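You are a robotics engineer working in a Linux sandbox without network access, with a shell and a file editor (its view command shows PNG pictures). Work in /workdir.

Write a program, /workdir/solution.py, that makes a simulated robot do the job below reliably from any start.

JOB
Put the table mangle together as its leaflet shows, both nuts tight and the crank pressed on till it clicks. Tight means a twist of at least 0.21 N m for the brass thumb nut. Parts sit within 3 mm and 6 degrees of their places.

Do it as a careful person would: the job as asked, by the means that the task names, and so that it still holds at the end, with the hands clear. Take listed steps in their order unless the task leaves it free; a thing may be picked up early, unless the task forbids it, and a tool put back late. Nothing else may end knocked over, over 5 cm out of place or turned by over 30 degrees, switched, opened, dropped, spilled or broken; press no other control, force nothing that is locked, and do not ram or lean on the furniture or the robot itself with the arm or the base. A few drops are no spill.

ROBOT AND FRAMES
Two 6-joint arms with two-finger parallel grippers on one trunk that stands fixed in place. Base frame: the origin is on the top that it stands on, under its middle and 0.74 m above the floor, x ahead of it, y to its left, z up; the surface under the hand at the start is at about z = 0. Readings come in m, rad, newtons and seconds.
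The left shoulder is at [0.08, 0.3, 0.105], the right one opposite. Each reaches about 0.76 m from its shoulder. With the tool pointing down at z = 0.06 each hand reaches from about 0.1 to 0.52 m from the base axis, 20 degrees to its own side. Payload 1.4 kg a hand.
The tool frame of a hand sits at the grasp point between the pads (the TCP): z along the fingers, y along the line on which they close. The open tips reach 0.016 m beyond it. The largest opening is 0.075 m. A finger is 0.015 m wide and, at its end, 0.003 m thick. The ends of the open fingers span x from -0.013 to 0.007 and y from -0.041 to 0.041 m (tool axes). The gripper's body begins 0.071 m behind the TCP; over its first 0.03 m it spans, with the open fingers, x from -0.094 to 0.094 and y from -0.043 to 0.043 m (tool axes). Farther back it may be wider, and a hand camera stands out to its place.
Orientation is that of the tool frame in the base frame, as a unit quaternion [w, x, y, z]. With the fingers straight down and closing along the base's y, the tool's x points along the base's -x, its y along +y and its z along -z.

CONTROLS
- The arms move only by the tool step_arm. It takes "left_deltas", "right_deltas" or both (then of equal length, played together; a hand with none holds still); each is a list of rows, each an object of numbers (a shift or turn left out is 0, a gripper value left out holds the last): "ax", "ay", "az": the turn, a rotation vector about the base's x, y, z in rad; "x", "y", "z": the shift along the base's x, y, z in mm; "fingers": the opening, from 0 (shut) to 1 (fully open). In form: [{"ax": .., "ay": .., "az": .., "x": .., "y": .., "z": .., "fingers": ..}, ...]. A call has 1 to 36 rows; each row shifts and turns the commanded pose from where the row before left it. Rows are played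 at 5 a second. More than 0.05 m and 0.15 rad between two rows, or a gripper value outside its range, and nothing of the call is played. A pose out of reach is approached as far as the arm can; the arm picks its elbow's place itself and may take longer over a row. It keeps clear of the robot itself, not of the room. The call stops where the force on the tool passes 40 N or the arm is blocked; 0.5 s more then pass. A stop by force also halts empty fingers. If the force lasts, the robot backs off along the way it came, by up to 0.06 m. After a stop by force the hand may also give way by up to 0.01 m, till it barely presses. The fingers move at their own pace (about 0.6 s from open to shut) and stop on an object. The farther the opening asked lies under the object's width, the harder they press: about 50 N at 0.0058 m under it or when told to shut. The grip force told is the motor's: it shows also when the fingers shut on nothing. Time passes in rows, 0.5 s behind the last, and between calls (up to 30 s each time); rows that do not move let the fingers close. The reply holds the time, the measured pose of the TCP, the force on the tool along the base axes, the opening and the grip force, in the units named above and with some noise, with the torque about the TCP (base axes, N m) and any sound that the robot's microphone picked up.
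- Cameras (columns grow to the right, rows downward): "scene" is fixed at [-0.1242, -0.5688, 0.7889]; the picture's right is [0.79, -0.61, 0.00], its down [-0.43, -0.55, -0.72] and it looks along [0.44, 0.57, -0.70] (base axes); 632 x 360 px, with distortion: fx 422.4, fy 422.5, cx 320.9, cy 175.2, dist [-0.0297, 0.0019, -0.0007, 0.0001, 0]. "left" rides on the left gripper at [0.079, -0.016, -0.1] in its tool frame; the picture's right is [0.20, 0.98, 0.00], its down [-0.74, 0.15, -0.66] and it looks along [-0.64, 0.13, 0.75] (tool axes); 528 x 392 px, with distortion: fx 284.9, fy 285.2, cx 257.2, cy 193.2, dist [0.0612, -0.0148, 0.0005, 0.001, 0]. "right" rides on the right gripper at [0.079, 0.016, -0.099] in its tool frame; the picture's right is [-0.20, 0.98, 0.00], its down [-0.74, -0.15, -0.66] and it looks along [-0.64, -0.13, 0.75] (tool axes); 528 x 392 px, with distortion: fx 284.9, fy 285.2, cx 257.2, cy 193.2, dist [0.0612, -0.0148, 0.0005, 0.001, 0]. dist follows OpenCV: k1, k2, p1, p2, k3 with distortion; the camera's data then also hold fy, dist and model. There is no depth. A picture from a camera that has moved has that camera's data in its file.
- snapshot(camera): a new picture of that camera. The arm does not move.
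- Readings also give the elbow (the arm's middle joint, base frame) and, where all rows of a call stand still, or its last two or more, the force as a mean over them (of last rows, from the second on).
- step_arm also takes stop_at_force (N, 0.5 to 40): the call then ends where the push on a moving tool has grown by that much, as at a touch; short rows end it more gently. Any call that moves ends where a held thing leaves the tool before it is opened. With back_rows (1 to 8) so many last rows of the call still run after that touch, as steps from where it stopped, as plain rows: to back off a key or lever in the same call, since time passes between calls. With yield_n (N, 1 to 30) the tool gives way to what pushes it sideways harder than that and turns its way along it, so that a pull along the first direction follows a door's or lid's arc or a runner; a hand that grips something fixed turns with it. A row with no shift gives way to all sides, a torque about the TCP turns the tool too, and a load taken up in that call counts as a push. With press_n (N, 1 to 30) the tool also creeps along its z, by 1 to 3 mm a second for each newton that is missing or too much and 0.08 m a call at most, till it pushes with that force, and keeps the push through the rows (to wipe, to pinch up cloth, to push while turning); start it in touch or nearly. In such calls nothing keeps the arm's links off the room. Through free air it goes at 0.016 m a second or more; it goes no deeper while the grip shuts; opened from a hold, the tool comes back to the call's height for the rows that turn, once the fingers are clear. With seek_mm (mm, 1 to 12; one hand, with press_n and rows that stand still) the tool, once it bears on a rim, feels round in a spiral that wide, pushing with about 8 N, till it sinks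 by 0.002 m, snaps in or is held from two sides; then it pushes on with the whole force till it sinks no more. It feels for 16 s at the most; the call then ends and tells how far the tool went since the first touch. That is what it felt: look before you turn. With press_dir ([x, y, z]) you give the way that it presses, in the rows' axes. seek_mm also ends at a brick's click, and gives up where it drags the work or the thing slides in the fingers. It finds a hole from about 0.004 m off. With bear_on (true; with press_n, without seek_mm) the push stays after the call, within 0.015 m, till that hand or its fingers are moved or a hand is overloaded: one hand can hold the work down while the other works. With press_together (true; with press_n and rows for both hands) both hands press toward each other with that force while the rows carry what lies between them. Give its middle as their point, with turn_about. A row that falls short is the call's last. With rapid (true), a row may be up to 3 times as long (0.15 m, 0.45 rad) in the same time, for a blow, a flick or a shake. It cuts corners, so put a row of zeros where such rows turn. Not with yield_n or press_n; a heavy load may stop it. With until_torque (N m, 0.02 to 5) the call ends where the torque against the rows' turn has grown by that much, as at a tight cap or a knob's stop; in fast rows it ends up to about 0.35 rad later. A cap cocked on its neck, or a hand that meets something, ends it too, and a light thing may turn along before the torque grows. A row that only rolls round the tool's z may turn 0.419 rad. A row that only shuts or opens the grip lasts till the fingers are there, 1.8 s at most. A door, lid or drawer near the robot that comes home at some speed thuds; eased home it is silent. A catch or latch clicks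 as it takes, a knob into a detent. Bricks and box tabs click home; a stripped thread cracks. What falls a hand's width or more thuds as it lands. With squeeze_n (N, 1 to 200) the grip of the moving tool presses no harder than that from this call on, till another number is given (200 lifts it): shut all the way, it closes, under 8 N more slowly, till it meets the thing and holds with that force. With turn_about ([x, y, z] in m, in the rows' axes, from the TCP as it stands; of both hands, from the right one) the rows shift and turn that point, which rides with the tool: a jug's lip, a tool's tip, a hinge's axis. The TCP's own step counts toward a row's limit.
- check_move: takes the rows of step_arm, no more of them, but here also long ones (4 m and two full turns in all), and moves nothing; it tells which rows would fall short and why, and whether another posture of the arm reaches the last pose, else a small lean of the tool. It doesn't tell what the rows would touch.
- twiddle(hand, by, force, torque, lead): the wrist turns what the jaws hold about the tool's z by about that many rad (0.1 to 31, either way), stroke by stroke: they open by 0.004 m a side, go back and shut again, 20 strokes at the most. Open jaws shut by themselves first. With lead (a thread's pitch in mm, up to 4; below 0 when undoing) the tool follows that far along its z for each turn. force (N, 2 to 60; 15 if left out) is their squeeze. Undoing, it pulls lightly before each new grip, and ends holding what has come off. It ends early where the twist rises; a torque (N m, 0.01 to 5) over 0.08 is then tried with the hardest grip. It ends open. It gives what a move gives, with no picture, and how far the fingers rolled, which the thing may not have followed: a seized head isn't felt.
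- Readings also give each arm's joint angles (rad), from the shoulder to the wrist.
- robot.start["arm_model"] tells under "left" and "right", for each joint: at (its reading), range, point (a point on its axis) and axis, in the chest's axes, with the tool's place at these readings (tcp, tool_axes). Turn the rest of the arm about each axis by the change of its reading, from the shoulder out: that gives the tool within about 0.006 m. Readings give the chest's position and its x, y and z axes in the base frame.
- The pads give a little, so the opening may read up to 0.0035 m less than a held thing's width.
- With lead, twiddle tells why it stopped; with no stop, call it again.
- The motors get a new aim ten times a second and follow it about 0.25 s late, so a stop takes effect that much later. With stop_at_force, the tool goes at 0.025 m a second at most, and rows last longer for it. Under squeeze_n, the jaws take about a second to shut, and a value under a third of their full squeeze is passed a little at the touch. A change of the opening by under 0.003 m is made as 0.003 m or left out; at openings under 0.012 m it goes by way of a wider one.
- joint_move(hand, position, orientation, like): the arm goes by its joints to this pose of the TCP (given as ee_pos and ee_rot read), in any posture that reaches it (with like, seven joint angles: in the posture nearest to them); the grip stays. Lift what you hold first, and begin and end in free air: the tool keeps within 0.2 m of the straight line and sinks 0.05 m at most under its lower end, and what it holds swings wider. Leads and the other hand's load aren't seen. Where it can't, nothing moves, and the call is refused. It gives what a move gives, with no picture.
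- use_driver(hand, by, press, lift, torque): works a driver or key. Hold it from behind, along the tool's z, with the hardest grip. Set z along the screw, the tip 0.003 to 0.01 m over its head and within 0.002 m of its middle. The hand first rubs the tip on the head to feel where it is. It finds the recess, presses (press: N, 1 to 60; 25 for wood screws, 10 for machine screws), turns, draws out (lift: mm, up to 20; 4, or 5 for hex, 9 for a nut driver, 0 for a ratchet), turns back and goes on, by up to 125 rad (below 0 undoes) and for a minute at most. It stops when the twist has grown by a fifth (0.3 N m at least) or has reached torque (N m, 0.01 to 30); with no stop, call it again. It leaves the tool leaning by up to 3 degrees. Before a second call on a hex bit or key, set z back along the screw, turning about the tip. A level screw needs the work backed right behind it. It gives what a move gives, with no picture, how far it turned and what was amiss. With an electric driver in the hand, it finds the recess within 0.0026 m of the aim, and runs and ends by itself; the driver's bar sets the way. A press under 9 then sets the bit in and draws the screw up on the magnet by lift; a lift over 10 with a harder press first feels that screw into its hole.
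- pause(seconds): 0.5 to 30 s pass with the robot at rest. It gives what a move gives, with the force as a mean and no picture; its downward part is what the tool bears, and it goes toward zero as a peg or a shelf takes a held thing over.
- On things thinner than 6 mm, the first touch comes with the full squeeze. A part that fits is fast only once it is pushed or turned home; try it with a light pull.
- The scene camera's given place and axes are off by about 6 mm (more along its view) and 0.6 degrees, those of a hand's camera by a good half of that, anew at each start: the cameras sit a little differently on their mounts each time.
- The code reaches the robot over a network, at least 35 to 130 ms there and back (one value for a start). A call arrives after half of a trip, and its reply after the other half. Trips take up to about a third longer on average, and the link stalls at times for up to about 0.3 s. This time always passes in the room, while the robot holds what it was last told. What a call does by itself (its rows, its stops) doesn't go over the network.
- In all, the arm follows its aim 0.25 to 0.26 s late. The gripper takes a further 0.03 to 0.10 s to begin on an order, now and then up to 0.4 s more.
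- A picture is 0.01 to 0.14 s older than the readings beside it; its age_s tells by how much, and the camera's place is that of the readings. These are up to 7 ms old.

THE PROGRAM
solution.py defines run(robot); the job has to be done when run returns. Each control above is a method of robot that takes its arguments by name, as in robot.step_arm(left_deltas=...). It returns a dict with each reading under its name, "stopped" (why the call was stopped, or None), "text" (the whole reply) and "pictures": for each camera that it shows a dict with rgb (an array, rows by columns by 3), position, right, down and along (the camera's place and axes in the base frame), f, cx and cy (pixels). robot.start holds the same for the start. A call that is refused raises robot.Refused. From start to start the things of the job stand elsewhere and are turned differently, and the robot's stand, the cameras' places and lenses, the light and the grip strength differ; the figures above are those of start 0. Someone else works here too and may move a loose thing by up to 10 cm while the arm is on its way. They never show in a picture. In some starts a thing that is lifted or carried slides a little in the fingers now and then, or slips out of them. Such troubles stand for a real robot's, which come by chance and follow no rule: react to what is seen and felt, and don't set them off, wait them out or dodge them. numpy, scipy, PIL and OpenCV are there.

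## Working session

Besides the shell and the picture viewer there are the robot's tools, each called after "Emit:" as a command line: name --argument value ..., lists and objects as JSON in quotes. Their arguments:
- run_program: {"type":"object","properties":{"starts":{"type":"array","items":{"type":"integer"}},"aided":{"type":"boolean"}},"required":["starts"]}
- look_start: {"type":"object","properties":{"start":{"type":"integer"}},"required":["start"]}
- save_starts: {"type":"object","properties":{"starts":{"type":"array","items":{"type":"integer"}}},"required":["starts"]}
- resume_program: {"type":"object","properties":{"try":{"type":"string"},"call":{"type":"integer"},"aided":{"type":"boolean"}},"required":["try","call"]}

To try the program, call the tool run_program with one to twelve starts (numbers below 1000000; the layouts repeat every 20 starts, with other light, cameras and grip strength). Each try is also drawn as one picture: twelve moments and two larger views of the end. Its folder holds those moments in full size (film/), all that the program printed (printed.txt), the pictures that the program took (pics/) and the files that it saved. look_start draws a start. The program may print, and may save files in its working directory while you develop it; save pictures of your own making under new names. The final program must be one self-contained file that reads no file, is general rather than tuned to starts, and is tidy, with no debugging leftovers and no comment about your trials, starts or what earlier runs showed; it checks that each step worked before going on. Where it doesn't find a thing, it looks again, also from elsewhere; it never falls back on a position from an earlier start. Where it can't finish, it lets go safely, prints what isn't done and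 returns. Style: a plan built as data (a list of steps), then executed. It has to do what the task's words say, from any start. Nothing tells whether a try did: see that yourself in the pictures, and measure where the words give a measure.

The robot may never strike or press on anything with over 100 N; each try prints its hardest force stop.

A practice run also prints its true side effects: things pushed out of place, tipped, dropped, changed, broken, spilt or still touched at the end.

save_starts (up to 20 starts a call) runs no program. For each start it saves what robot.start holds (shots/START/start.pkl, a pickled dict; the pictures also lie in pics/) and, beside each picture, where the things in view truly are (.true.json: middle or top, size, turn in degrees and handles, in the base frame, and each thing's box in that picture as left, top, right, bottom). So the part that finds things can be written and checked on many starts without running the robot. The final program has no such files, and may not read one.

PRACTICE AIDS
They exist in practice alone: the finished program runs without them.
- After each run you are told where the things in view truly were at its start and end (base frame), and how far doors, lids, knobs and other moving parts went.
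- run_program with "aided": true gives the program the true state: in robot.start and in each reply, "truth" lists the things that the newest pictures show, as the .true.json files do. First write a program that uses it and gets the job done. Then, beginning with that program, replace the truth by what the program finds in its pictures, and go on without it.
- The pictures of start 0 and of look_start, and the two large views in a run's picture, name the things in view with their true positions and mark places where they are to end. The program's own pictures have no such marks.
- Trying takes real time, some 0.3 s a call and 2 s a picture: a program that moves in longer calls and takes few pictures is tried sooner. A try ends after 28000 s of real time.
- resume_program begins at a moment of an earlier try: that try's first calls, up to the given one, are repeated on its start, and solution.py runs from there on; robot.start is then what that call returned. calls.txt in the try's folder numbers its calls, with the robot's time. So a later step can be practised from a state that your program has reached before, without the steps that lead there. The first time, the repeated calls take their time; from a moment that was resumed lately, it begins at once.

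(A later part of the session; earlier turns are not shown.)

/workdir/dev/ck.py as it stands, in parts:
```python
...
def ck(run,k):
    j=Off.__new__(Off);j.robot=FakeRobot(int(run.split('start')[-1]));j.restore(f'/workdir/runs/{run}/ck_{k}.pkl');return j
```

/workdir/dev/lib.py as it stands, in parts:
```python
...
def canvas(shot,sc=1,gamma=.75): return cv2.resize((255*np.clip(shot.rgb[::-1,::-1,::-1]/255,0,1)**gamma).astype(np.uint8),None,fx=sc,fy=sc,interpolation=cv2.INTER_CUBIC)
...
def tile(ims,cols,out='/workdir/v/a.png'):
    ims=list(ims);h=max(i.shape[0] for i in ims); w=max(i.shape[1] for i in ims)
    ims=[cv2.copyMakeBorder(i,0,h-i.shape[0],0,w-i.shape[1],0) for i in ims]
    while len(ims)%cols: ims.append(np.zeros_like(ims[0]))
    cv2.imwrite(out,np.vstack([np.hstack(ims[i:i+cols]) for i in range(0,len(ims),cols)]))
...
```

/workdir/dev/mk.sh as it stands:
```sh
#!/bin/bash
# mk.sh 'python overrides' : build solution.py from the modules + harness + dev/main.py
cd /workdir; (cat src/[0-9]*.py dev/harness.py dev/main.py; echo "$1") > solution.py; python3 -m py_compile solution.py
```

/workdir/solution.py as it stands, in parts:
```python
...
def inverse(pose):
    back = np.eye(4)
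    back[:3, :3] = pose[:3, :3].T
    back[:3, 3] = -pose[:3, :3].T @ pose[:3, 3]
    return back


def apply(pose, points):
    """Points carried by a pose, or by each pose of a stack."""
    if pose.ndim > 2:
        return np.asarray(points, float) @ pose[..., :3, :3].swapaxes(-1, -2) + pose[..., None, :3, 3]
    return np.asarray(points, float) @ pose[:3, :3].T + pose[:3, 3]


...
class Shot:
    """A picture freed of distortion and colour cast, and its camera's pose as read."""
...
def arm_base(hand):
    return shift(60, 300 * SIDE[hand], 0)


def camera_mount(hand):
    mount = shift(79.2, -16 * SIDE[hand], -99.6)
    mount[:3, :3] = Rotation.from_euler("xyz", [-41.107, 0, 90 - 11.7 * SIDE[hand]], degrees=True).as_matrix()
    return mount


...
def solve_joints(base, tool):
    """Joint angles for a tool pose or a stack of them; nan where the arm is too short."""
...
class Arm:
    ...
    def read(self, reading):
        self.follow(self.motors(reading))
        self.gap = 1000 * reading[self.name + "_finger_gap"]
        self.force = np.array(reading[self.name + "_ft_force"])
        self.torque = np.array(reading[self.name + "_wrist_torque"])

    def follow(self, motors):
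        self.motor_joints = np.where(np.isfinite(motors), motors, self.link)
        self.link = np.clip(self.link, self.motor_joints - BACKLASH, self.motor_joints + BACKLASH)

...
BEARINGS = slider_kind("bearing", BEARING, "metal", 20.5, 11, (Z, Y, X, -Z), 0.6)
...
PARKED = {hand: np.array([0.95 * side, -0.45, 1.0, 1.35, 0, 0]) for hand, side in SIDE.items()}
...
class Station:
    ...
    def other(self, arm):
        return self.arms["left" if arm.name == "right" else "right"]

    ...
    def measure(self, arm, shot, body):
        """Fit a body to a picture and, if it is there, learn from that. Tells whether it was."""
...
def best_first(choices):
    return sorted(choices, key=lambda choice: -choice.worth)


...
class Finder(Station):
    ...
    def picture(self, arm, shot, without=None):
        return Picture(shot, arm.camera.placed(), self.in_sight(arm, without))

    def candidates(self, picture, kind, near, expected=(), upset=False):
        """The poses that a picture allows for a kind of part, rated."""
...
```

```bash
cd /workdir && cat dev/main.py; cat dev/rp.py; cat dev/drop.py; cat dev/fake.py; cat dev/tr.sh; cat src/65_grasping.py
```

```text
class J(Dev,Assembler): pass
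def run(robot):
    j=J(Counted(robot),PARTS) if not RESUME else J.__new__(J);first=0
    if RESUME: j.robot=Counted(robot);j.restore(RESUME[0]);first=RESUME[1];PATCH(j)
    import builtins
    def say(*a): log('TROUBLE #%d'%j.robot.n,*a,'\n',traceback.format_exc(limit=-3))
    globals()['print']=lambda *a,**k:builtins.print(*a,**k) if k else say(*a)
    try:
        for k,step in enumerate(PLAN[:LAST]):
            if k<first: continue
            j.step=k;log('STEP',k,step.title,'#%d t%.0f'%(j.robot.n,j.robot.clock))
            if not carry_out(j,step): builtins.print('FAILED',step.title);break
            j.save(str(k+1))
            if k==3: r=j.against_truth(start_number());log(r)
        else: builtins.print('DONE')
        carry_out(j,Step('withdraw',Assembler.withdraw))
    except Exception: log(traceback.format_exc());builtins.print('CRASH',traceback.format_exc(limit=-1))
    j.report()
DROPS={};RNG=np.random.default_rng(start_number());RESUME=None;LAST=99
def PATCH(j): pass
# replay helpers: scan(j,run,file) sets the state of a saved scan and returns arm, shot
exec(open('/workdir/dev/ck.py').read())
def scan_files(run): return sorted(glob.glob(f'/workdir/runs/{run}/scans/*_0.pkl'),key=lambda f:int(f.split('/')[-1].split('_')[0]))
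def load_scan(j,f):
    d=pickle.load(open(f,'rb'))
    for h,a in j.arms.items():
        a.link=d['link'][h];a.error,a.parent.local,a.camera.local,a.gap=d['arms'][h]
    pool=[j.frame,j.rest,*j.parts];j.things=[]
    for name,T in d['things']:
        b=next(p for p in pool if p.name==name);pool.remove(b);b.parent=None;b.local=T;j.things.append(b)
    sh=Shot(d['pic']);return j.arms[d['hand']],sh,int(f.split('/')[-1].split('_')[0])
# offline: can a dropped part be brought to its seat?  drop.py steps count [seed]
exec(open('/workdir/dev/fake.py').read())
STEPS=[('bR',BEARINGS,bearing_seat(-1)),('bL',BEARINGS,bearing_seat(1)),('wood',WOOD_ROLLERS,roller_seat(WOOD_Z)),('rub',RUBBER_ROLLERS,roller_seat(RUBBER_Z)),('pR',BLOCKS,block_seat(-1)),('pL',BLOCKS,block_seat(1)),
 ('sR',SPRINGS,spring_seat(-1)),('sL',SPRINGS,spring_seat(1)),('beam',BEAMS,beam_seat()),('nR',NUTS,nut_seat(-1)),('nL',NUTS,nut_seat(1)),('fF',BOARDS,board_seat(-1)),('fB',BOARDS,board_seat(1)),('crank',CRANKS,crank_seat())]
def dropped(name,r,n):
    g=np.random.default_rng(n);s=int(g.integers(20));j=offline(s)
    for a in j.arms.values():
        idx=np.r_[a.parent.slots,a.slots[:6]];v=0.8*g.multivariate_normal(np.zeros(12),j.belief.covariance[np.ix_(idx,idx)]);a.parent.local=a.parent.local@motion(v[:6]);a.error[:6]=v[6:]
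    for nm,kind,seat in STEPS:
        parts=[t for t in j.things if getattr(t,'kind',None) is kind and t.seat is None]
        if not parts: 
            if nm==name: return None
            continue
        part=parts[0]
        if nm==name: break
        part.local=j.frame.placed()@seat.pose;part.seat=seat
    a,b=part.middle,apply(j.frame.placed(),seat.pose[:3,3]);others=[t for t in j.things if t is not part]
    for _ in range(200):
        p=a+g.uniform(0,1)*(b-a)+g.normal(0,35,3);base=shift(*p[:2])@turn(Z,g.uniform(0,6.28) if kind.size<150 else heading(part.local)+g.normal(0,.4))@kind.rests[r]
        for z in (0,6,14):
            T=shift(z=z+.05)@base;pts=apply(T,kind.load)
            if all(t.solid.distance(apply(inverse(t.placed()),pts)).min()>0 for t in others) and (z>0 or abs(apply(inverse(j.rest.local),pts)/(63,165,1e9)).max(1).min()>1):
                if z==0 or any(t.solid.distance(apply(inverse(t.placed()),apply(T,kind.middle)*(1,1,0)+(z-.3)*Z))<0 for t in others):
                    part.local=T@motion(g.normal(size=6)*sigmas(.3,1));part.upset=True;return j,part,seat,s,z
if __name__=='__main__' and sys.argv[1:]:
  for name in sys.argv[1].split(','):
    name,_,rs=name.partition(':');kind=[k for n,k,_ in STEPS if n==name][0]
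    for r in map(int,rs) if rs else range(len(kind.rests)):
        ok=[];t=time.time()
        for n in range(int(sys.argv[2])):
            d=dropped(name,r,n)
            if d is None: continue
            j,part,seat,s,z=d;j.attempt=6
            try: j.plan_moves(part,seat);ok.append(j.last_plan.split()[1])
            except Trouble:
                picks=sum(len(lifting_holds(j.space(a,(part,),parked=True),kind,dict(enumerate(kind.grasps)),part.placed())) for a in j.arms.values())
                try: j.plan_nudge(part);ok.append('nudge');continue
                except Trouble: pass
                ok.append('NO%d(%s z%d%s)'%(n,'pick' if not picks else 'chain',z,' %.0f,%.0f'%tuple(apply(inverse(j.frame.placed()),part.middle)[:2]) if not picks else ''))
        print(name,r,'%.0f%% %.1fs'%(100*np.mean([not o.startswith('NO') for o in ok]),(time.time()-t)/len(ok)),' '.join(ok),flush=True)
exec(open('/workdir/dev/lib.py').read());import os;os.chdir('/tmp');exec(open('/workdir/dev/harness.py').read());os.chdir('/workdir')
class FakeRobot:
    Refused=RuntimeError;n=0;clock=0
    def __init__(s,start): s.start=pickle.load(open(f'/workdir/shots/{start%20}/start.pkl','rb'))
class Off(Dev,Assembler):
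    def travel(s,arm,joints,*a,**k): arm.link=joints-arm.offsets
def offline(start):
    j=Off(FakeRobot(start),PARTS);j.from_truth(start)
    for a in j.arms.values(): a.link=PARKED[a.name].copy()
    return j
#!/bin/bash
# tr.sh RUN STEP [n]: the story of one step
awk -v a="STEP $2 " '/^STEP/{on=index($0,a)==1} on' /workdir/runs/$1/log.txt | grep -E "^TROUBLE|PLAN|AGREED|INJECTED|NUDGE|PUT|left the tool'" | sed -E 's/fit the [a-z ]*: //; s/ +/ /g; s/; the commanded.*//' | cut -c1-125 | head -${3:-30}


# ----------------------------------------------------------------------------
# Kinds of parts, their seats in the frame, and the choice of grasps
# ----------------------------------------------------------------------------

PAD = 8.0
LIFT = 40.0
OPENING, NARROW = 15.0, 6.0
LEAN = 16 * DEG
FINGERTIP = np.array([4.0, 0, 13.5])
UNFIT = 99.0

# The pads close along `line` on `width`, at the distance `back` before `centre` as the tool comes. In a pinch
# that `swivels` the part can turn between the pads.
Pinch = namedtuple("Pinch", "centre line width cost back swivels", defaults=(0.0, 0.0, False))
Grasp = namedtuple("Grasp", "tool centre width cost swivels")
Hold = namedtuple("Hold", "cost arm grasp pose joints gap attitude", defaults=(None, None, None, None, 0))


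class Kind:
    """A sort of part: its shape, the turns that leave it alike, how it can lie and where it can be pinched."""

    def __init__(self, name, solid, colour, pinches, ups=(Z,), axis=Z, order=1, flips=False, squeeze=25.0, weight=0.2):
        self.name, self.solid, self.colour, self.squeeze, self.weight = name, solid, colour, squeeze, weight
        self.axis, self.order, self.middle = axis, order, solid.surface.mean(0)
        self.size = solid.extents.max()
        self.ends = [np.eye(4), shift(*self.middle) @ turn(X, math.pi) @ shift(*-self.middle)][:1 + flips]
        self.alike = np.array([end @ turn(axis, 2 * math.pi * k / order) for end in self.ends for k in range(order)])
        self.load = thinned(solid.surface, max(5.0, self.size / 24))
        self.rests = [self.resting(unit(up)) for up in ups]
        self.grasps = [grasp for pinch in pinches for grasp in self.grasps_for(pinch)]
        self.tools = np.array([grasp.tool for grasp in self.grasps])

    def resting(self, up):
        """The pose in which the part lies on the origin with one of its directions pointing up."""
        pose = turn(unit(np.cross(up, Z)) if abs(up[2]) < 1 else X, math.acos(up[2])) @ shift(*-self.middle)
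        return shift(z=-apply(pose, self.solid.surface)[:, 2].min()) @ pose

    def headings(self, rest, step):
        """The turns about the vertical that give unlike poses of a lying part."""
        upright = abs((rest[:3, :3] @ self.axis)[2]) > 0.99
        return np.arange(0, 360 / (self.order if upright else 1), step) * DEG

    def tilt_step(self, pinch):
        return 5 if pinch.swivels else 15 if self.axis[1] else 7.5 if self.size < 100 else 5

    def grasps_for(self, pinch):
        balls, ahead = hand_balls("left", pinch.width + 8), across(pinch.line)[0]
        for side in BOTH:
            level = shift(*pinch.centre)
            level[:3, :3] = np.array([np.cross(side * pinch.line, ahead), side * pinch.line, ahead]).T
            for tilt in np.arange(0, 360, self.tilt_step(pinch)) * DEG:
                tool = level @ turn(Y, tilt) @ shift(z=-PAD - pinch.back)
                if (self.solid.distance(apply(tool, balls[:, :3])) - balls[:, 3]).min() > 2:
                    yield Grasp(tool, pinch.centre, pinch.width, pinch.cost, pinch.swivels)

    @cached_property
    def leans(self):
        """The cost of letting a part go as if it had another grasp of the same pinch, so that it tips flat."""
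        pinches = np.array([[*grasp.centre, *grasp.tool[:3, 1]] for grasp in self.grasps])
        angles = cdist(self.tools[:, :3, 2], self.tools[:, :3, 2])
        slight = angles < (LEAN if self.size < 50 else 0.01)
        return np.where((cdist(pinches, pinches) < 0.01) & slight, 5 * angles, UNFIT)

    def nearest(self, pose, like):
        """Of the poses that are as good as `pose`, the one that is nearest to `like`."""
        pose = min(pose @ self.alike, key=lambda other: apart(other, like)[1])
        if self.order > 2:
            u, v = across(self.axis)
            seen = pose[:3, :3].T @ like[:3, :3]
            return pose @ turn(self.axis, math.atan2(v @ seen @ u - u @ seen @ v, u @ seen @ u + v @ seen @ v))
        return pose


def roller_kind(name, solid, colour, weight):
    return Kind(name, solid, colour, [Pinch((0, 0, 0), X, 44)], axis=Y, order=24, squeeze=200, weight=weight)


def slider_kind(name, solid, colour, top, middle, ups, weight):
    pinches = [Pinch((0, 0, top), Y, 15), Pinch((0, 0, middle), Y, 15, 0.25, 6), Pinch((0, 0, middle), X, 27, 0.25, 6)]
    return Kind(name, solid, colour, pinches, ups, order=2, weight=weight)


FRAMES = Kind("frame", FRAME, "green", [], order=2)
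LADEN_RESTS = Kind("roller rest", LADEN_REST, "wood", [])
BEARINGS = slider_kind("bearing", BEARING, "metal", 20.5, 11, (Z, Y, X, -Z), 0.6)
BLOCKS = slider_kind("pressure block", BLOCK, "cream", 24, 16, (Z, Y, X), 0.2)
SPRINGS = Kind("spring", SPRING, "red", [Pinch((0, 0, 17), Y, 16.3), Pinch((0, 0, 14), Y, 16.3, 0.2, 5)], (Z, X),
               order=24, flips=True)
NUTS = Kind("nut", NUT, "metal", [Pinch((0, 0, 14.5), Y, 28), Pinch((0, 0, 11), Y, 28, 0.25, 3),
                                  Pinch((0, 0, 7), Y, 28, 0.3), Pinch((0, 0, 8), Y, 28, 0.5, 4)],
            (Z, -Z, X, (0.65, 0, 0.76)), order=24)
WOOD_ROLLERS = roller_kind("wooden roller", WOOD_ROLLER, "wood", 4.0)
RUBBER_ROLLERS = roller_kind("rubber roller", RUBBER_ROLLER, "blue", 5.5)
BEAMS = Kind("top beam", BEAM, "green", [Pinch((0, y, z), X, width, cost + abs(y) / 150) for y in (-20, 0, 20)
                                         for z, width, cost in ((21, 13.6, 0), (10.5, 60, 0.05))],
             order=2, squeeze=200, weight=4.0)
BOARDS = Kind("feed board", BOARD, "wood", [Pinch((19.25, y, z), X, 11.5, abs(y) / 300 + (z - 20) / 30)
                                            for y in (-50, -25, 0, 25, 50) for z in (20, 24)], squeeze=200, weight=0.7)
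CRANKS = Kind("crank", CRANK, "green", [Pinch(HANDLE, X, 22, 0, 1, True), Pinch((0, -7, 0), X, 22, 0.1, 1),
                                        Pinch((32, -19.6, 0), Y, 8.8, 0.1, 1)],
              (Z, -Z, (-15.2, -57, 0)), squeeze=200, weight=0.8)
ROLLERS = (WOOD_ROLLERS, RUBBER_ROLLERS)


class Part(Body):
    """One of the mangle's parts: loose on the table, in a hand or in a seat of the frame."""

    def __init__(self, kind):
        super().__init__(kind.name, kind.solid, np.eye(4))
        self.kind, self.seat, self.setbacks = kind, None, np.zeros((2, len(kind.grasps)))
        self.tries, self.in_the_open, self.upset = 0, False, False

    @property
    def middle(self):
        return apply(self.placed(), self.kind.middle)

    def wobble(self, sigma):
        """The covariance of errors along and about the parent's axes, turning about the pads or the middle."""
        back = inverse(self.local)
        pivot = apply(back, PAD * Z) if isinstance(self.parent, Arm) else self.kind.middle
        carry = np.kron(np.eye(2), back[:3, :3])
        carry[:3, 3:] = np.cross(pivot, back[:3, :3].T).T
        return carry @ np.diag(sigma ** 2) @ carry.T

    def straying(self):
        """The covariance of a move that the part may have made unnoticed."""
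        if isinstance(self.parent, Arm):
            return self.wobble(sigmas((4, 0.3, 4), (0.6, 9, 0.6)))
        if self.seat is not None:
            return self.wobble(sigmas(1 + 5 * np.abs(self.seat.out), (3, 3, 1)))
        return self.wobble(sigmas((5, 5, 0.05), (0.02, 0.02, min(10.0, 400 / self.kind.size))))


# A seat is a pose in the frame. The part goes in against `out`, in one of the `attitudes`. Along that way it
# waits at `hover`, meets the frame at `entry`, is safely in from `enough` on and is let go at `release`.
@dataclass(eq=False)
class Seat:
    pose: np.ndarray
    attitudes: list
    out: np.ndarray
    hover: float
    entry: float
    enough: float
    release: float
    play: float


# A way of holding a part as it goes in, and the shifts that the hand has to make once it is in.
Attitude = namedtuple("Attitude", "pose cost onward", defaults=((),))

BEARING_Z, WOOD_Z, RUBBER_Z, BLOCK_Z, THREAD_Z, TIGHT_Z = 34.0, 58.0, 102.0, 102.0, 171.5, 165.0


def seat_at(pose, heights, leans=(0,), lean_axis=Y, play=1.1):
    attitudes = [Attitude(pose @ turn(unit(lean_axis), lean * DEG), 0.05 * abs(lean)) for lean in leans]
    return Seat(pose, attitudes, Z, *np.array(heights) - pose[2, 3], play)


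def bearing_seat(side):
    return seat_at(shift(0, side * POST_Y, BEARING_Z), POST_TOP + np.array([40, 0, -4, -8]))


def roller_seat(z):
    return seat_at(shift(z=z), (STUD_TOP + 25, POST_TOP + 22, z + 4, z), play=2.0)


def block_seat(side):
    return seat_at(shift(0, side * POST_Y, BLOCK_Z), POST_TOP + np.array([40, 0, -5, -11]))


def spring_seat(side):
    return seat_at(shift(0, side * POST_Y, BLOCK_Z + 26.5), BLOCK_Z + np.array([62, 38, 33, 27.5]))


def nut_seat(side):
    return seat_at(shift(-side * STUD_X, side * POST_Y, THREAD_Z), STUD_TOP + np.array([12, 0, -3, -6]), play=0.6)


def board_seat(side):
    pose = turn(Z, (1 - side) * math.pi / 2) @ shift(PIN_X + 4, 0, SHELF_TOP)
    return seat_at(pose, PIN_TOP + np.array([13, 1, -4, -9]), (0, 2, 4, 6, 8))


def beam_seat():
    return seat_at(shift(z=PILLAR_TOP), STUD_TOP + np.array([8, 0, -3, -24]), range(0, -13, -2), (-STUD_X, POST_Y, 0))


def crank_seat():
    """The crank goes on with its arm about level, and is then let down by its handle till it hangs."""
    hanging, attitudes = shift(0, -146, RUBBER_Z) @ turn(Y, math.pi / 2), []
    for angle in np.array([-105, -90, -75, -60, 60, 75, 90, 105]) * DEG:
        arc = [apply(hanging @ turn(Y, part * angle), HANDLE) for part in np.linspace(1, 0, 5)]
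        attitudes.append(Attitude(hanging @ turn(Y, angle), 0.3 * abs(abs(angle) - math.pi / 2), arc[1:] - arc[0]))
    return Seat(hanging, attitudes, -Y, 30, 16, 8, 2, 0.8)


def strain(joints, room, tools):
    """The cost of a posture that is near the joints' limits or has the tool far from upright."""
    leaning = np.arccos(np.clip(-tools[..., 2, 2], -1, 1))
    cost = 1.2 * np.clip(1 - room / 0.22, 0, 1) ** 2 + 0.15 * leaning ** 2 + 0.03 * np.abs(joints[..., 4:]).sum(-1)
    return np.where(room > 0.045, cost + 0.3, UNFIT)


def raised(arm, tools, height):
    """Tool poses lifted by a height; close to the arm's foot they also draw back, to keep clear of it."""
    span = np.linalg.norm((tools - arm.parent.local)[..., :2, 3], axis=-1, keepdims=True)
    lifted = shift(z=height) @ tools
    lifted[..., :2, 3] -= height * np.clip((170 - span) / 60, 0, 1) * tools[..., :2, 2]
    return lifted


def holds(space, kind, grasps, pose, way, floor=0.0, opening=OPENING):
    """For each of some grasps, by their numbers, the best hold on a part; way(tool) lists the poses to go through."""
    arm, poses, numbers = space.arm, pose @ kind.alike, list(grasps)
    tools = poses[:, None] @ np.array([grasp.tool for grasp in grasps.values()]).reshape(-1, 4, 4)
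    joints = arm.solve(np.array(way(tools)))
    costs = strain(joints[0], arm.room(joints).min(0), tools)
    costs[np.abs(np.nan_to_num(joints[0] - joints[-1])).max(-1) > 1.0] = UNFIT
    found = {}
    for column in np.flatnonzero((costs < UNFIT).any(0)):
        grasp = grasps[numbers[column]]
        rows = [row for row in np.argsort(costs[:, column])[:12] if costs[row, column] < UNFIT]
        gap = min(grasp.width + opening, FULL_GAP)
        postures = joints[:, rows, column].reshape(-1, 6)
        clear = space.clearance(postures, gap, floor=floor).reshape(len(joints), -1).min(0)
        total = np.where(clear > 0.3, costs[rows, column] + 0.4 * np.clip(1 - clear / 4, 0, 1) ** 2 + grasp.cost, UNFIT)
        if total.min() < UNFIT:
            row = rows[total.argmin()]
            found[numbers[column]] = Hold(total.min(), arm, grasp, poses[row], joints[:, row, column], gap)
    return found


def bottom(kind, pose):
    return apply(pose, kind.solid.surface)[:, 2].min()


def lifting_holds(space, kind, grasps, pose, height=0.0, opening=OPENING):
    """The holds for taking up or putting down a part that lies in a pose, or that is held at a height over it."""
    return holds(space, kind, grasps, shift(z=height) @ pose, lambda tools: [tools, raised(space.arm, tools, LIFT)],
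                 bottom(kind, pose), opening)


def seating_holds(space, kind, grasps, frame, seat):
    found = {}
    for attitude, (pose, cost, onward) in enumerate(seat.attitudes):
        steps = [seat.release * seat.out, *onward, seat.entry * seat.out, seat.hover * seat.out] @ frame[:3, :3].T
        suited = {index: grasp for index, grasp in grasps.items() if grasp.swivels or not len(onward)}
        best = holds(space, kind, suited, frame @ pose, lambda tools: [shift(*step) @ tools for step in steps],
                     opening=NARROW)
        for index, hold in best.items():
            if index not in found or hold.cost + cost < found[index].cost:
                found[index] = hold._replace(cost=hold.cost + cost, attitude=attitude)
    return found


def pokes(point, way):
    """Poses of the tool that have its shut fingertips at a point, pointing more or less along a way."""
    level = shift(*point)
    level[:3, :3] = np.array([*across(way), way]).T
    spins = np.array([turn(Z, angle) for angle in np.arange(0, 360, 20) * DEG])
    leans = np.array([turn(X, angle) for angle in np.arange(5, 56, 10) * DEG])
    return (level @ spins[:, None, None] @ leans[:, None] @ spins @ shift(*-FINGERTIP)).reshape(-1, 4, 4)


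def hold_costs(kind, found):
    return np.array([found[index].cost if index in found else UNFIT for index in range(len(kind.grasps))])


def rough_costs(arm, kind, rest, spots):
    """For a part lying at each spot: the cost of each grasp, going by the arm's joints and the table alone."""
    costs = np.full((len(spots), len(kind.grasps)), UNFIT)
    for index, grasp in enumerate(kind.grasps):
        tools, balls = rest @ kind.alike @ grasp.tool, hand_balls(arm.name, grasp.width + OPENING)
        tools = tools[(apply(tools, balls[:, :3])[..., 2] - balls[:, 3]).min(1) > 0.3]
        if len(tools):
            tools = spots[:, None] @ tools
            joints = arm.solve(np.array([tools, raised(arm, tools, LIFT)]))
            costs[:, index] = strain(joints[0], arm.room(joints).min(0), tools).min(1) + grasp.cost
    return costs


def cheapest_chain(first, between, last, leans, most=4):
    """From costs by grasp: the cheapest resting places, and in turn the grasps for taking up and for letting go."""
    reach, trail, best = first, [], (UNFIT, [], [])
    for _ in range(most + 1):
        total = reach + last
        if total.min() < best[0]:
            grasps, places = [total.argmin()], []
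            for taken_with, put_with, taken_at in trail[::-1]:
                places.insert(0, taken_at[grasps[0]])
                grasps[:0] = taken_with[put_with[places[0]]], put_with[places[0]]
            best = total.min(), grasps, places
        if not len(between):
            break
        held = reach[:, None] + leans
        down = held.min(0) + between
        up = down.min(1)[:, None] + between
        trail.append((held.argmin(0), down.argmin(1), up.argmin(0)))
        reach = up.min(0)
    return best
```

```bash
cd /workdir && cat runs/035_start616/pics/244_right.json | head -c 1200; echo; sed -n 165,300p runs/035_start616/calls.txt | awk '{printf "%s %s %s | ", $1,$2,$4} END {print ""}'
```

```text
{"position": [0.0656, -0.1848, 0.2121], "right": [-0.4563, 0.8897, 0.0154], "down": [0.7727, 0.3875, 0.5028], "along": [0.4413, 0.2413, -0.8643], "f": 284.9, "cx": 257.2, "cy": 193.2, "fy": 285.2, "dist": [0.0612, -0.0148, 0.0005, 0.001, 0], "model": "radial", "age_s": 0.026}
165 304.6 step_arm | 166 306.0 step_arm | 167 306.1 snapshot | 168 327.8 step_arm | 169 327.9 snapshot | 170 336.1 step_arm | 171 337.4 step_arm | 172 337.5 snapshot | 173 341.1 step_arm | 174 341.9 step_arm | 175 341.9 snapshot | 176 351.4 step_arm | 177 351.5 snapshot | 178 359.8 step_arm | 179 359.9 snapshot | 180 364.3 step_arm | 181 364.3 snapshot | 182 371.1 step_arm | 183 371.2 snapshot | 184 394.7 step_arm | 185 400.1 step_arm | 186 400.9 step_arm | 187 400.9 snapshot | 188 402.1 step_arm | 189 402.2 snapshot | 190 403.6 step_arm | 191 403.7 snapshot | 192 404.7 step_arm | 193 406.4 step_arm | 194 408.8 step_arm | 195 408.9 snapshot | 196 416.9 step_arm | 197 417.0 snapshot | 198 418.5 step_arm | 199 419.3 step_arm | 200 420.0 step_arm | 201 421.6 step_arm | 202 422.6 step_arm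 | 203 424.4 step_arm | 204 424.4 snapshot | 205 428.2 step_arm | 206 429.4 step_arm | 207 429.4 snapshot | 208 433.2 step_arm | 209 433.2 snapshot | 210 439.6 step_arm | 211 439.7 snapshot | 212 463.4 step_arm | 213 463.5 snapshot | 214 474.3 step_arm | 215 474.4 snapshot | 216 477.6 step_arm | 217 477.6 snapshot | 218 485.2 step_arm | 219 485.2 snapshot | 220 506.3 step_arm | 221 510.1 step_arm | 222 510.2 snapshot | 223 511.5 step_arm | 224 511.6 snapshot | 225 512.8 step_arm | 226 512.9 snapshot | 227 513.7 step_arm | 228 514.5 step_arm | 229 515.3 step_arm | 230 517.0 step_arm | 231 519.4 step_arm | 232 519.5 snapshot | 233 528.1 step_arm | 234 528.2 snapshot | 235 529.6 step_arm | 236 530.4 step_arm | 237 532.2 step_arm | 238 533.4 step_arm | 239 535.1 step_arm | 240 535.2 snapshot | 241 543.8 step_arm | 242 544.8 step_arm | 243 544.9 snapshot | 244 545.9 step_arm | 245 546.0 snapshot | 246 547.2 step_arm | 247 547.3 snapshot | 248 548.3 step_arm | 249 550.1 step_arm | 250 552.5 step_arm | 251 552.5 snapshot | 252 560.6 step_arm | 253 560.6 snapshot | 254 562.3 step_arm | 255 562.3 snapshot | 256 567.8 step_arm | 257 569.2 step_arm | 258 570.0 step_arm | 259 570.1 snapshot | 260 570.2 snapshot | 261 571.3 step_arm | 262 571.4 snapshot | 263 571.6 snapshot | 264 572.7 step_arm | 265 573.5 step_arm | 266 574.3 step_arm | 267 575.0 step_arm | 268 576.4 step_arm | 269 580.2 step_arm | 270 581.0 step_arm | 271 581.0 snapshot | 272 581.5 snapshot | 273 583.1 step_arm | 274 585.1 step_arm | 275 585.1 snapshot | 276 585.3 snapshot | 277 592.2 step_arm | 278 598.6 step_arm | 279 598.7 snapshot | 280 604.1 step_arm | 281 611.1 step_arm | 282 612.5 step_arm | 283 612.6 snapshot | 284 619.6 step_arm | 285 625.0 step_arm | 286 625.8 step_arm | 287 625.8 snapshot | 288 630.2 step_arm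 | 289 630.3 snapshot | 290 638.7 step_arm | 291 639.9 step_arm | 292 640.0 snapshot | 293 644.4 step_arm | 294 644.5 snapshot | 295 648.9 step_arm | 296 649.6 step_arm | 297 649.8 snapshot | 298 657.9 step_arm | 299 663.0 step_arm | 300 663.1 snapshot | 
```

```bash
cd /workdir && cat dev/ck.py dev/lib.py | head -30; grep -l "AGREED.*bearing" runs/*/log.txt | wc -l; grep -c "AGREED.*bearing" runs/*/log.txt | grep -v ":0" | tr '\n' ' '; cat src/30_vision.py
```

```text
exec(open('/workdir/dev/fake.py').read())
def ck(run,k):
    j=Off.__new__(Off);j.robot=FakeRobot(int(run.split('start')[-1]));j.restore(f'/workdir/runs/{run}/ck_{k}.pkl');return j
import sys,pickle,time,json,glob
for _f in sorted(glob.glob('/workdir/src/[0-9]*.py')): exec(compile(open(_f).read(),_f,'exec'))
np.set_printoptions(precision=2,suppress=True,linewidth=170)
_Shot=Shot
class Shot(_Shot):
    def __init__(s,p,gains=None): super().__init__(p,p.get('gains',whitening(p)) if gains is None else gains)
def canvas(shot,sc=1,gamma=.75): return cv2.resize((255*np.clip(shot.rgb[::-1,::-1,::-1]/255,0,1)**gamma).astype(np.uint8),None,fx=sc,fy=sc,interpolation=cv2.INTER_CUBIC)
def draw(shot,items,sc=2,crop=None,gamma=.75):
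    im=canvas(shot,sc,gamma)
    for e in items:
        if not len(e.points): continue
        pl,pk=edge_profiles(shot,e,5);t,w=pick_peaks(pl,pk,np.zeros(len(pl)),1.5)
        for u,tt,ww in zip(shot.size-1-e.pixels,t,w):
            c=(255,0,255) if ww>.3 and abs(tt)<.8 else ((0,255,255) if ww>.3 else (255,255,0))
            q=np.round((u+.5)*sc-.5).astype(int);im[max(q[1],0):q[1]+1+(sc>1.6),max(q[0],0):q[0]+1+(sc>1.6)]=c
    if crop is not None: im=im[int(crop[1]*sc):int(crop[3]*sc),int(crop[0]*sc):int(crop[2]*sc)]
    return im
def tile(ims,cols,out='/workdir/v/a.png'):
    ims=list(ims);h=max(i.shape[0] for i in ims); w=max(i.shape[1] for i in ims)
    ims=[cv2.copyMakeBorder(i,0,h-i.shape[0],0,w-i.shape[1],0) for i in ims]
    while len(ims)%cols: ims.append(np.zeros_like(ims[0]))
    cv2.imwrite(out,np.vstack([np.hstack(ims[i:i+cols]) for i in range(0,len(ims),cols)]))
def cov(*s): return np.diag(np.square(s))
def scatter(x,y,col,label='',size=400):
    im=np.full((size,size,3),255,np.uint8);x=np.asarray(x,float);y=np.asarray(y,float);f=lambda v,a:(v-a.min())/(np.ptp(a)+1e-9)*(size-40)+25
    for t in np.linspace(0,1,7):
        u,v=x.min()+t*np.ptp(x),y.min()+t*np.ptp(y);cv2.putText(im,'%.3g'%u,(int(f(u,x))-10,size-4),0,.35,0);cv2.putText(im,'%.3g'%v,(0,size-int(f(v,y))),0,.35,0)
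16
runs/025_start118/log.txt:1 runs/026_start126/log.txt:1 runs/026_start139/log.txt:5 runs/027_start206/log.txt:11 runs/027_start209/log.txt:9 runs/027_start214/log.txt:5 runs/027_start215/log.txt:3 runs/028_start300/log.txt:4 runs/028_start306/log.txt:6 runs/028_start309/log.txt:2 runs/028_start313/log.txt:3 runs/028_start404/log.txt:1 runs/028_start411/log.txt:2 runs/028_start415/log.txt:4 runs/028_start505/log.txt:2 runs/028_start508/log.txt:2 

# ----------------------------------------------------------------------------
# Pictures, and fitting solids to the edges in them
# ----------------------------------------------------------------------------

# hue from, hue to (degrees), saturation from, saturation to
COLOURS = {
    "green": (88, 175, 0.09, 2.0),
    "blue": (205, 235, 0.30, 2.0),
    "wood": (20, 58, 0.14, 0.78),
    "bronze": (6, 100, 0.20, 2.0),
    "handle": (8, 29.5, 0.28, 2.0),
    "brass": (28, 105, 0.28, 2.0),
    "metal": (12, 62, 0.52, 2.0),
    "yellow": (36, 62, 0.50, 2.0),
    "red": (-18, 11, 0.45, 2.0),
    "white": (-180, 180, -1.0, 0.30),
    "steel": (-180, 180, -1.0, 0.45),
    "grey": (-180, 180, -1.0, 0.16),
}
NEUTRAL = ("white", "steel", "grey")
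GRIPPER_TINT = np.array([1.03, 1.0, 0.97], np.float32)
PROFILE_STEP = 0.5
FEW_EDGES = 15

Edges = namedtuple("Edges", "points owners pixels normals inner outer")


def sample(image, pixels):
    pixels = pixels.astype(np.float32)
    return cv2.remap(image, pixels[..., 0], pixels[..., 1], cv2.INTER_LINEAR,
                     borderMode=cv2.BORDER_REPLICATE)


def whitening(picture):
    """The gains that make the gripper's body grey in a hand camera's picture."""
    body = np.asarray(picture["rgb"], np.float32)[-22:, 200:-200].mean((0, 1))
    return np.clip(body.mean() * GRIPPER_TINT / body, 0.85, 1.18)


class Shot:
    """A picture freed of distortion and colour cast, and its camera's pose as read."""

    def __init__(self, picture, gains):
        self.focal = np.array([picture["f"], picture.get("fy", picture["f"])])
        self.centre = np.array([picture["cx"], picture["cy"]])
        matrix = np.array([[self.focal[0], 0, self.centre[0]], [0, self.focal[1], self.centre[1]], [0, 0, 1]])
        rgb = np.asarray(picture["rgb"], np.float32)
        self.size = np.array(rgb.shape[1::-1])
        maps = cv2.initUndistortRectifyMap(matrix, np.array(picture.get("dist", np.zeros(5)), float), None,
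                                           matrix, rgb.shape[1::-1], cv2.CV_32FC1)
        covered = (maps[0] >= 0) & (maps[0] <= self.size[0] - 1) & (maps[1] >= 0) & (maps[1] <= self.size[1] - 1)
        self.margin = cv2.distanceTransform(np.pad(covered, 1).astype(np.uint8), cv2.DIST_L2, 3)[1:-1, 1:-1]
        self.rgb = np.clip(cv2.remap(rgb * gains, *maps, cv2.INTER_CUBIC, borderMode=cv2.BORDER_REPLICATE), 0, 290)
        smooth = cv2.GaussianBlur(self.rgb, (0, 0), 0.6)
        red, green, blue = smooth[..., 0], smooth[..., 1], smooth[..., 2]
        self.tone = np.dstack([(red + 2 * green + blue) / 4, 0.7 * (red - green), 0.35 * (red + green) - 0.7 * blue])
        self.hsv = cv2.cvtColor(cv2.GaussianBlur(self.rgb, (0, 0), 0.9) + 3, cv2.COLOR_RGB2HSV)
        self.masks = {}
        self.read = np.eye(4)
        axes = np.array([picture["right"], picture["down"], picture["along"]]).T
        self.read[:3, :3] = Rotation.from_matrix(axes).as_matrix()
        self.read[:3, 3] = 1000 * np.asarray(picture["position"])

    def mask(self, colour):
        """How well each pixel goes with a colour, from 0 to 1."""
        if colour == "cream":
            level = self.hsv[..., 2] * (1 - self.hsv[..., 1])
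            coarse = np.clip(level, 1, 255).astype(np.uint8)
            wide = cv2.morphologyEx(cv2.medianBlur(coarse, 7), cv2.MORPH_OPEN, np.ones((31, 31)))
            brighter = level / np.maximum(wide, cv2.medianBlur(coarse, 61))
            return self.mask("white") * np.clip((brighter - 1.08) / 0.14, 0, 1)
        if colour not in self.masks:
            low, high, pale, deep = COLOURS[colour]
            hue, saturation = self.hsv[..., 0], self.hsv[..., 1]
            off = np.abs((hue - (low + high) / 2 + 180) % 360 - 180) - (high - low) / 2
            fits = np.clip(0.5 + np.minimum(saturation - pale, deep - saturation) / 0.1, 0, 1)
            self.masks[colour] = fits if colour in NEUTRAL else fits * np.clip(0.5 - off / 8, 0, 1)
        return self.masks[colour]

    @cached_property
    def grain(self):
        """For each pixel the direction of the step there as a doubled angle, the longer the clearer the step."""
        dx, dy = (cv2.Sobel(self.tone, -1, *order, scale=1 / 8) for order in ((1, 0), (0, 1)))
        power = (dx * dx + dy * dy).sum(2)
        usual = (1.5 + 0.012 * self.tone[..., 0]) ** 2 + 0.6 * power + 0.4 * cv2.dilate(power, np.ones((5, 5)))
        doubled = np.dstack([(dx * dx - dy * dy).sum(2) / usual, 2 * (dx * dy).sum(2) / usual])
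        return cv2.GaussianBlur(doubled, (0, 0), 0.8)

    def project(self, points):
        return points[..., :2] / np.maximum(points[..., 2:], 1.0) * self.focal + self.centre

    def rays(self, pixels):
        flat = (np.asarray(pixels, float) - self.centre) / self.focal
        return unit(np.concatenate([flat, np.ones(flat.shape[:-1] + (1,))], -1))

    def shows(self, points, border=4):
        pixels = np.clip(self.project(points), 0, self.size - 1).astype(int)
        return (points[..., 2] > 25) & (self.margin[pixels[..., 1], pixels[..., 0]] > border)


def cast_all(placed, rays):
    """Depth and colour of the first solid along rays from the camera."""
    depth, colour = np.full(len(rays), np.inf), np.full(len(rays), "", "U8")
    for solid, pose in placed:
        found, which = solid.cast(inverse(pose)[:3, 3], rays @ pose[:3, :3])
        nearer = found < depth
        depth[nearer], colour[nearer] = found[nearer], solid.colours[which[nearer]]
    return depth, colour


def unblocked(placed, points):
    """Which points, in the camera's frame, have no solid in front of them."""
    return cast_all(placed, unit(points))[0] > np.linalg.norm(points, axis=1) - 4


def visible_edges(shot, solid, pose, others=(), most=700, guard=2.5):
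    """The edges of a solid that show, with the colours to be expected on their two sides."""
    points, tangents, owners = solid.edges(inverse(pose)[:3, 3])
    seen = apply(pose, points)
    pixels = shot.project(seen)
    along = shot.project(seen + 0.1 * tangents @ pose[:3, :3].T) - pixels
    distance = np.linalg.norm(seen, axis=1)
    foreshortening = np.linalg.norm(along, axis=1) * distance / (0.1 * shot.focal[0])
    rows = np.flatnonzero(shot.shows(seen) & (foreshortening > 0.25))
    rows = rows[cast_all([(solid, pose)], unit(seen[rows]))[0] > distance[rows] - 0.4]
    normals = unit(along[rows][:, ::-1] * (1, -1))

    def beside(gap):
        return shot.rays(np.vstack([pixels[rows] - gap * normals, pixels[rows] + gap * normals]))

    if len(others) and len(rows):
        free = (cast_all(others, beside(guard))[0].reshape(2, -1) > distance[rows] - 1.0).all(0)
        rows, normals = rows[free], normals[free]
    if len(rows) > most:
        pick = np.random.default_rng(0).permutation(len(rows))[:most]
        rows, normals = rows[pick], normals[pick]
    inner, outer = cast_all([(solid, pose), *others], beside(1.8))[1].reshape(2, -1)
    real = (inner != outer) | ~solid.blended[owners[rows]]
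    rows = rows[real]
    return Edges(points[rows], owners[rows], pixels[rows], normals[real], inner[real], outer[real])


def edge_profiles(shot, edges, reach):
    """Along each edge's normal: how strong a step there is, and how well its colours suit."""
    offsets = np.arange(-reach - 2, reach + 2.01, PROFILE_STEP)
    line = edges.pixels[:, None] + offsets[:, None] * edges.normals[:, None]
    tangent = edges.normals[:, None, ::-1] * (1, -1)
    tone = sum(sample(shot.tone, line + side * tangent) for side in (-1.0, 0.0, 1.0)) / 3
    step = tone[:, 5:-3] - tone[:, 3:-5]
    strength = np.linalg.norm(step, axis=2)
    level = tone[:, 4:-4, 0]
    suits = np.ones_like(strength)
    for colour in set(edges.inner) | set(edges.outer):
        for own, other, sign in ((edges.inner, edges.outer, 1), (edges.outer, edges.inner, -1)):
            rows = np.flatnonzero(own == colour)
            if not len(rows) or colour == "":
                continue
            if colour == "hole":
                suits[rows] *= np.where(sign * step[rows, :, 0] > 0, 1.0, 0.2)
                continue
            member = sample(shot.mask(colour), line[rows])
            here, there = (member[:, :-8], member[:, 8:])[::sign]
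            suits[rows] *= 0.12 + 0.88 * here
            differs = (other[rows] != colour) & (other[rows] != "hole")
            if colour not in NEUTRAL:
                suits[rows[differs]] *= 1 - np.where(other[rows[differs], None] == "", 0.7, 0.3) * there[differs]
    salient = strength ** 2 / (strength ** 2 + (2.5 + 0.022 * level) ** 2)
    peaks = np.zeros_like(suits)
    middle, before, after = strength[:, 1:-1], strength[:, :-2], strength[:, 2:]
    dominant = np.sqrt(strength / (cv2.dilate(strength, np.ones((1, 15), np.uint8)) + 1e-6))
    peaks[:, 1:-1] = ((middle >= before) & (middle > after)) * (salient * suits * dominant)[:, 1:-1]
    places = np.tile(offsets[4:-4], (len(peaks), 1))
    bend = np.maximum(2 * middle - before - after, 1e-6)
    places[:, 1:-1] += PROFILE_STEP * np.clip(0.5 * (after - before) / bend, -1, 1)
    return places, peaks


def pick_peaks(places, peaks, expected, width):
    """For each edge the place and the worth of the best step near where it is expected."""
    worth = peaks * np.exp(-0.5 * ((places - expected[:, None]) / width) ** 2)
    rows, best = np.arange(len(peaks)), worth.argmax(1)
    return places[rows, best], peaks[rows, best] * (worth[rows, best] > 0.02)


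Fit = namedtuple("Fit", "values information support weakest count")


def fit_edges(shot, placing, covariance, others=(), start=None, rounds=4, most=700):
    """Find the values for which placing(values), a list of (solid, pose in the camera), suits the picture.

    The values are expected round zero with the given covariance. The result tells how much the picture
    alone says about them, and which share of the edges in view were found where they belong: of all,
    and of those in the direction that fared worst.
    """
    size = len(covariance)
    prior = np.linalg.inv(covariance)
    values = np.zeros(size) if start is None else np.array(start, float)
    root = np.linalg.cholesky(covariance)
    generator = np.random.default_rng(1)
    for index in range(rounds):
        placed = placing(values)
        nudged = [placing(values + 1e-3 * root[:, k]) for k in range(size)]
        found, slopes = [], []
        for k, (solid, pose) in enumerate(placed):
            edges = visible_edges(shot, solid, pose, [*placed[:k], *placed[k + 1:], *others], most // len(placed))
            found.append(edges)
            slopes.append(np.stack([((shot.project(apply(near[k][1], edges.points)) - edges.pixels)
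                                     * edges.normals).sum(1) / 1e-3 for near in nudged], 1))
        edges = Edges(*(np.concatenate(part) for part in zip(*found)))
        if len(edges.points) < 8:
            return Fit(values, np.zeros((size, size)), 0.0, 0.0, len(edges.points))
        slope = np.vstack(slopes) @ np.linalg.inv(root)
        scale = (1.0, 0.3)[index] if index < min(2, rounds - 2) else 0.0
        reach = int(np.clip(2.8 * scale * np.percentile(np.linalg.norm(slope @ root, axis=1), 80), 5, 60))
        places, peaks = edge_profiles(shot, edges, reach)
        change = np.zeros(size)
        if scale:
            change = search_peaks(peaks, reach, slope, scale * root, values, prior, generator)
        for width in (2.5, 1.6, 1.1, 0.9) if index < rounds - 1 else (1.1, 0.9, 0.9):
            target, worth = pick_peaks(places, peaks, slope @ change, width)
            weight = worth / (1 + ((target - slope @ change) / (0.55 * width)) ** 2) ** 2
            information = slope.T @ (slope * weight[:, None]) / 0.7 ** 2
            change = np.linalg.solve(information + prior, slope.T @ (weight * target) / 0.7 ** 2 - prior @ values)
        values = values + change
    hits = worth * (np.abs(target - slope @ change) < 1.1)
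    facing = (edges.normals @ circle(np.zeros(3), Z, 1, 0.4)[0][:, :2].T) ** 2
    return Fit(values, information, hits.mean(), (hits @ facing / (facing.sum(0) + 0.1)).min(), len(hits))


def best_fit(shot, solid, pose, covariance, others, enough):
    """Fit a solid's pose from several beginnings, till enough of its edges are found."""
    most, fits = 700 + 500 * (solid is FRAME), []
    for start in (None, *np.random.default_rng(0).multivariate_normal(np.zeros(6), covariance, 5)):
        fits.append(fit_edges(shot, lambda v: [(solid, pose @ motion(v))], covariance, others, start, most=most))
        if fits[-1].support > enough or fits[0].count < FEW_EDGES:
            break
    plenty = 0.7 * fits[0].count + 1
    return max(fits, key=lambda fit: fit.support * (fit.count >= FEW_EDGES) * min(1, fit.count / plenty))


def search_peaks(peaks, reach, slope, root, values, prior, generator):
    """Random search for the change of the values that lays most edges on steps."""
    rows = generator.permutation(len(peaks))[:260]
    peaks, slope = peaks[rows].astype(np.float32), slope[rows]
    changes = generator.normal(size=(1500, len(values))) @ root.T
    changes[0] = 0
    blur = max(1.2, reach / 9)
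    for _ in range(7):
        half = int(2.5 * blur / PROFILE_STEP)
        bell = np.exp(-0.5 * (np.arange(-half, half + 1) * PROFILE_STEP / blur) ** 2).astype(np.float32)
        field = np.exp(cv2.dilate(np.log(peaks + 1e-3), np.ones((1, 3), np.uint8)))
        field = np.minimum(cv2.filter2D(field, -1, bell[None] / 3, borderType=cv2.BORDER_CONSTANT), 1.0)
        field[:, [0, -1]] = field.mean() / 2
        columns = np.clip((changes @ slope.T + reach) / PROFILE_STEP + 0.5, 0, field.shape[1] - 1).astype(int)
        total = values + changes
        score = field[np.arange(len(rows)), columns].mean(1) - 0.004 * ((total @ prior) * total).sum(1)
        best = changes[np.argsort(-score)[:25]]
        root = root * 0.62
        changes = np.repeat(best, 30, 0) + generator.normal(size=(750, len(values))) @ root.T * 0.6
        changes[:25] = best
        blur = max(0.9, blur * 0.7)
    return best[0]
```

```bash
cd /workdir && dev/mk.sh 'LAST=6' && tail -3 solution.py; nproc; free -g | head -2; df -h /workdir | tail -1
```

```text
DROPS={};RNG=np.random.default_rng(start_number());RESUME=None;LAST=99
def PATCH(j): pass
LAST=6
2
               total        used        free      shared  buff/cache   available
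Mem:               3           0           3           0           0           3
/dev/vda        252G   28G   54G  34% /
```

Emit:
run_program --starts '[616]' --aided false

```text
start 616: the program ran to its end; ended at 434 s after 193 calls; force stops 0; side effects: none; picture: runs/036_start616/film.png
truly, at the start (base frame, m): mangle frame middle [0.453, 0.054, 0.091], turned -82.0 degrees; bronze bearing middle [0.254, -0.359, 0.016], turned -172.0 degrees; pressure block middle [0.295, -0.248, 0.023], turned -82.0 degrees; coil spring middle [0.349, -0.241, 0.017], turned -82.0 degrees; bronze bearing middle [0.235, -0.294, 0.016], turned 108.0 degrees; pressure block middle [0.305, -0.32, 0.023], turned -82.0 degrees; coil spring middle [0.358, -0.312, 0.017], turned -82.0 degrees; wooden roller middle [0.23, 0.05, 0.032], turned 0.0 degrees; rubber roller middle [0.306, 0.038, 0.032], turned 0.0 degrees; feed board middle [0.343, 0.388, 0.015], turned 7.0 degrees; feed board middle [0.353, 0.309, 0.015], turned 7.0 degrees; top beam middle [0.331, 0.479, 0.02], turned 7.0 degrees; brass thumb nut middle [0.4, -0.234, 0.012], turned -82.0 degrees; brass thumb nut middle [0.41, -0.305, 0.012], turned -82.0 degrees; mangle crank middle [0.473, -0.26, 0.015], turned 7.0 degrees; small parts tray middle [0.364, -0.276, 0.006], turned -82.0 degrees
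truly, at the end (base frame, m): mangle frame middle [0.453, 0.054, 0.091], turned -82.0 degrees; pressure block middle [0.295, -0.248, 0.023], turned -82.0 degrees; bronze bearing middle [0.436, 0.177, 0.046], turned -81.0 degrees; pressure block middle [0.305, -0.32, 0.023], turned -82.0 degrees; coil spring middle [0.358, -0.312, 0.017], turned -82.0 degrees; wooden roller middle [0.23, 0.05, 0.032], turned 0.0 degrees; rubber roller middle [0.306, 0.038, 0.032], turned 0.0 degrees; feed board middle [0.343, 0.388, 0.015], turned 7.0 degrees; feed board middle [0.353, 0.309, 0.015], turned 7.0 degrees; top beam middle [0.331, 0.479, 0.02], turned 7.0 degrees; mangle crank middle [0.473, -0.26, 0.015], turned 7.0 degrees
DONE
```

```bash
cd /workdir && cp dev/final_034.py solution.py && cat > dev/y1.py <<'E'
exec(open('/workdir/dev/ck.py').read())
from PIL import Image
j=ck('036_start616',5)
def load(n):
    f=glob.glob(f'/workdir/runs/035_start616/pics/{n}_*.png')[0];p=json.load(open(f[:-4]+'.json'));p['rgb']=np.array(Image.open(f).convert('RGB'))
    arm=j.arms['left' if 'left' in f else 'right'];p['gains']=np.median(arm.gains,0);sh=Shot(p);sh.n=n
    j.other(arm).link=PARKED[j.other(arm).name].copy();arm.gap=75
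    arm.follow(solve_joints(arm_base(arm.name),sh.read@inverse(camera_mount(arm.name))));return arm,sh
part=[p for p in j.parts if p.kind is BEARINGS and p.seat is None][0];j.things.remove(part);part.upset=True
def up(T):
    u=T[2,:3];k=np.abs(u).argmax();return '%s%s(%.0f)'%('+-'[int(u[k]<0)],'xyz'[k],np.degrees(np.arccos(abs(u[k]))))
if __name__=='__main__':
  ims=[]
  for trio in ((211,213,216),(242,244,247),(252,254,256)):
    pics=[]
    for n in trio:
        arm,sh=load(n);j.measure(arm,sh,j.frame);pics.append(j.picture(arm,sh,part))
        found=best_first(j.candidates(pics[-1],BEARINGS,within_reach,[],True))
        print(n,[(up(s.pose),'%.2f'%s.worth,apply(s.pose,BEARINGS.middle).round().astype(int).tolist()) for s in found[:7]])
        ims.append(canvas(sh,1))
  tile(ims,3,'/tmp/a.png')
E
python3 dev/y1.py
```

```text
Traceback (most recent call last):
  File "/workdir/dev/y1.py", line 9, in <module>
    part=[p for p in j.parts if p.kind is BEARINGS and p.seat is None][0];j.things.remove(part);part.upset=True
                                                                          ~~~~~~~~~~~~~~~^^^^^^
ValueError: list.remove(x): x not in list
```

View /tmp/a.png

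```text
The path /tmp/a.png does not exist. Please provide a valid path.
```

```bash
cd /workdir && sed -i 's/;j.things.remove(part);part.upset=True/;j.things=[t for t in j.things if t is not part and not (getattr(t,"kind",None) is BEARINGS and t.seat is None)];part.upset=True/' dev/y1.py && python3 dev/y1.py; grep -E "^STEP|TRUTH bearing|MISSING" runs/036_start616/log.txt
```

```text
STEP 0 fold the arms back #0 t0
STEP 1 find the frame #15 t17
STEP 2 take the measure of the arms #24 t46
STEP 3 find the parts #47 t111
   TRUTH bearing 3.3 0.3 [ 233.1 -296.1    2.3] [-0.   0.1 18.3]
   TRUTH bearing 3.8 1.3 [ 251.4 -360.7    1.9] [ 0.   0.  99.3]
STEP 4 fit the right bearing #66 t185
STEP 5 fit the left bearing #123 t274Traceback (most recent call last):
  File "/workdir/dev/y1.py", line 17, in <module>
    arm,sh=load(n);j.measure(arm,sh,j.frame);pics.append(j.picture(arm,sh,part))
                   ~~~~~~~~~^^^^^^^^^^^^^^^^
  File "/workdir/src/70_robot.py", line 163, in measure
    self.noted(arm, shot, body, pose, fit)
    ~~~~~~~~~~^^^^^^^^^^^^^^^^^^^^^^^^^^^^
  File "<string>", line 49, in noted
AttributeError: 'Shot' object has no attribute 'pic'
```

View /tmp/a.png

```text
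The path /tmp/a.png does not exist. Please provide a valid path.
```

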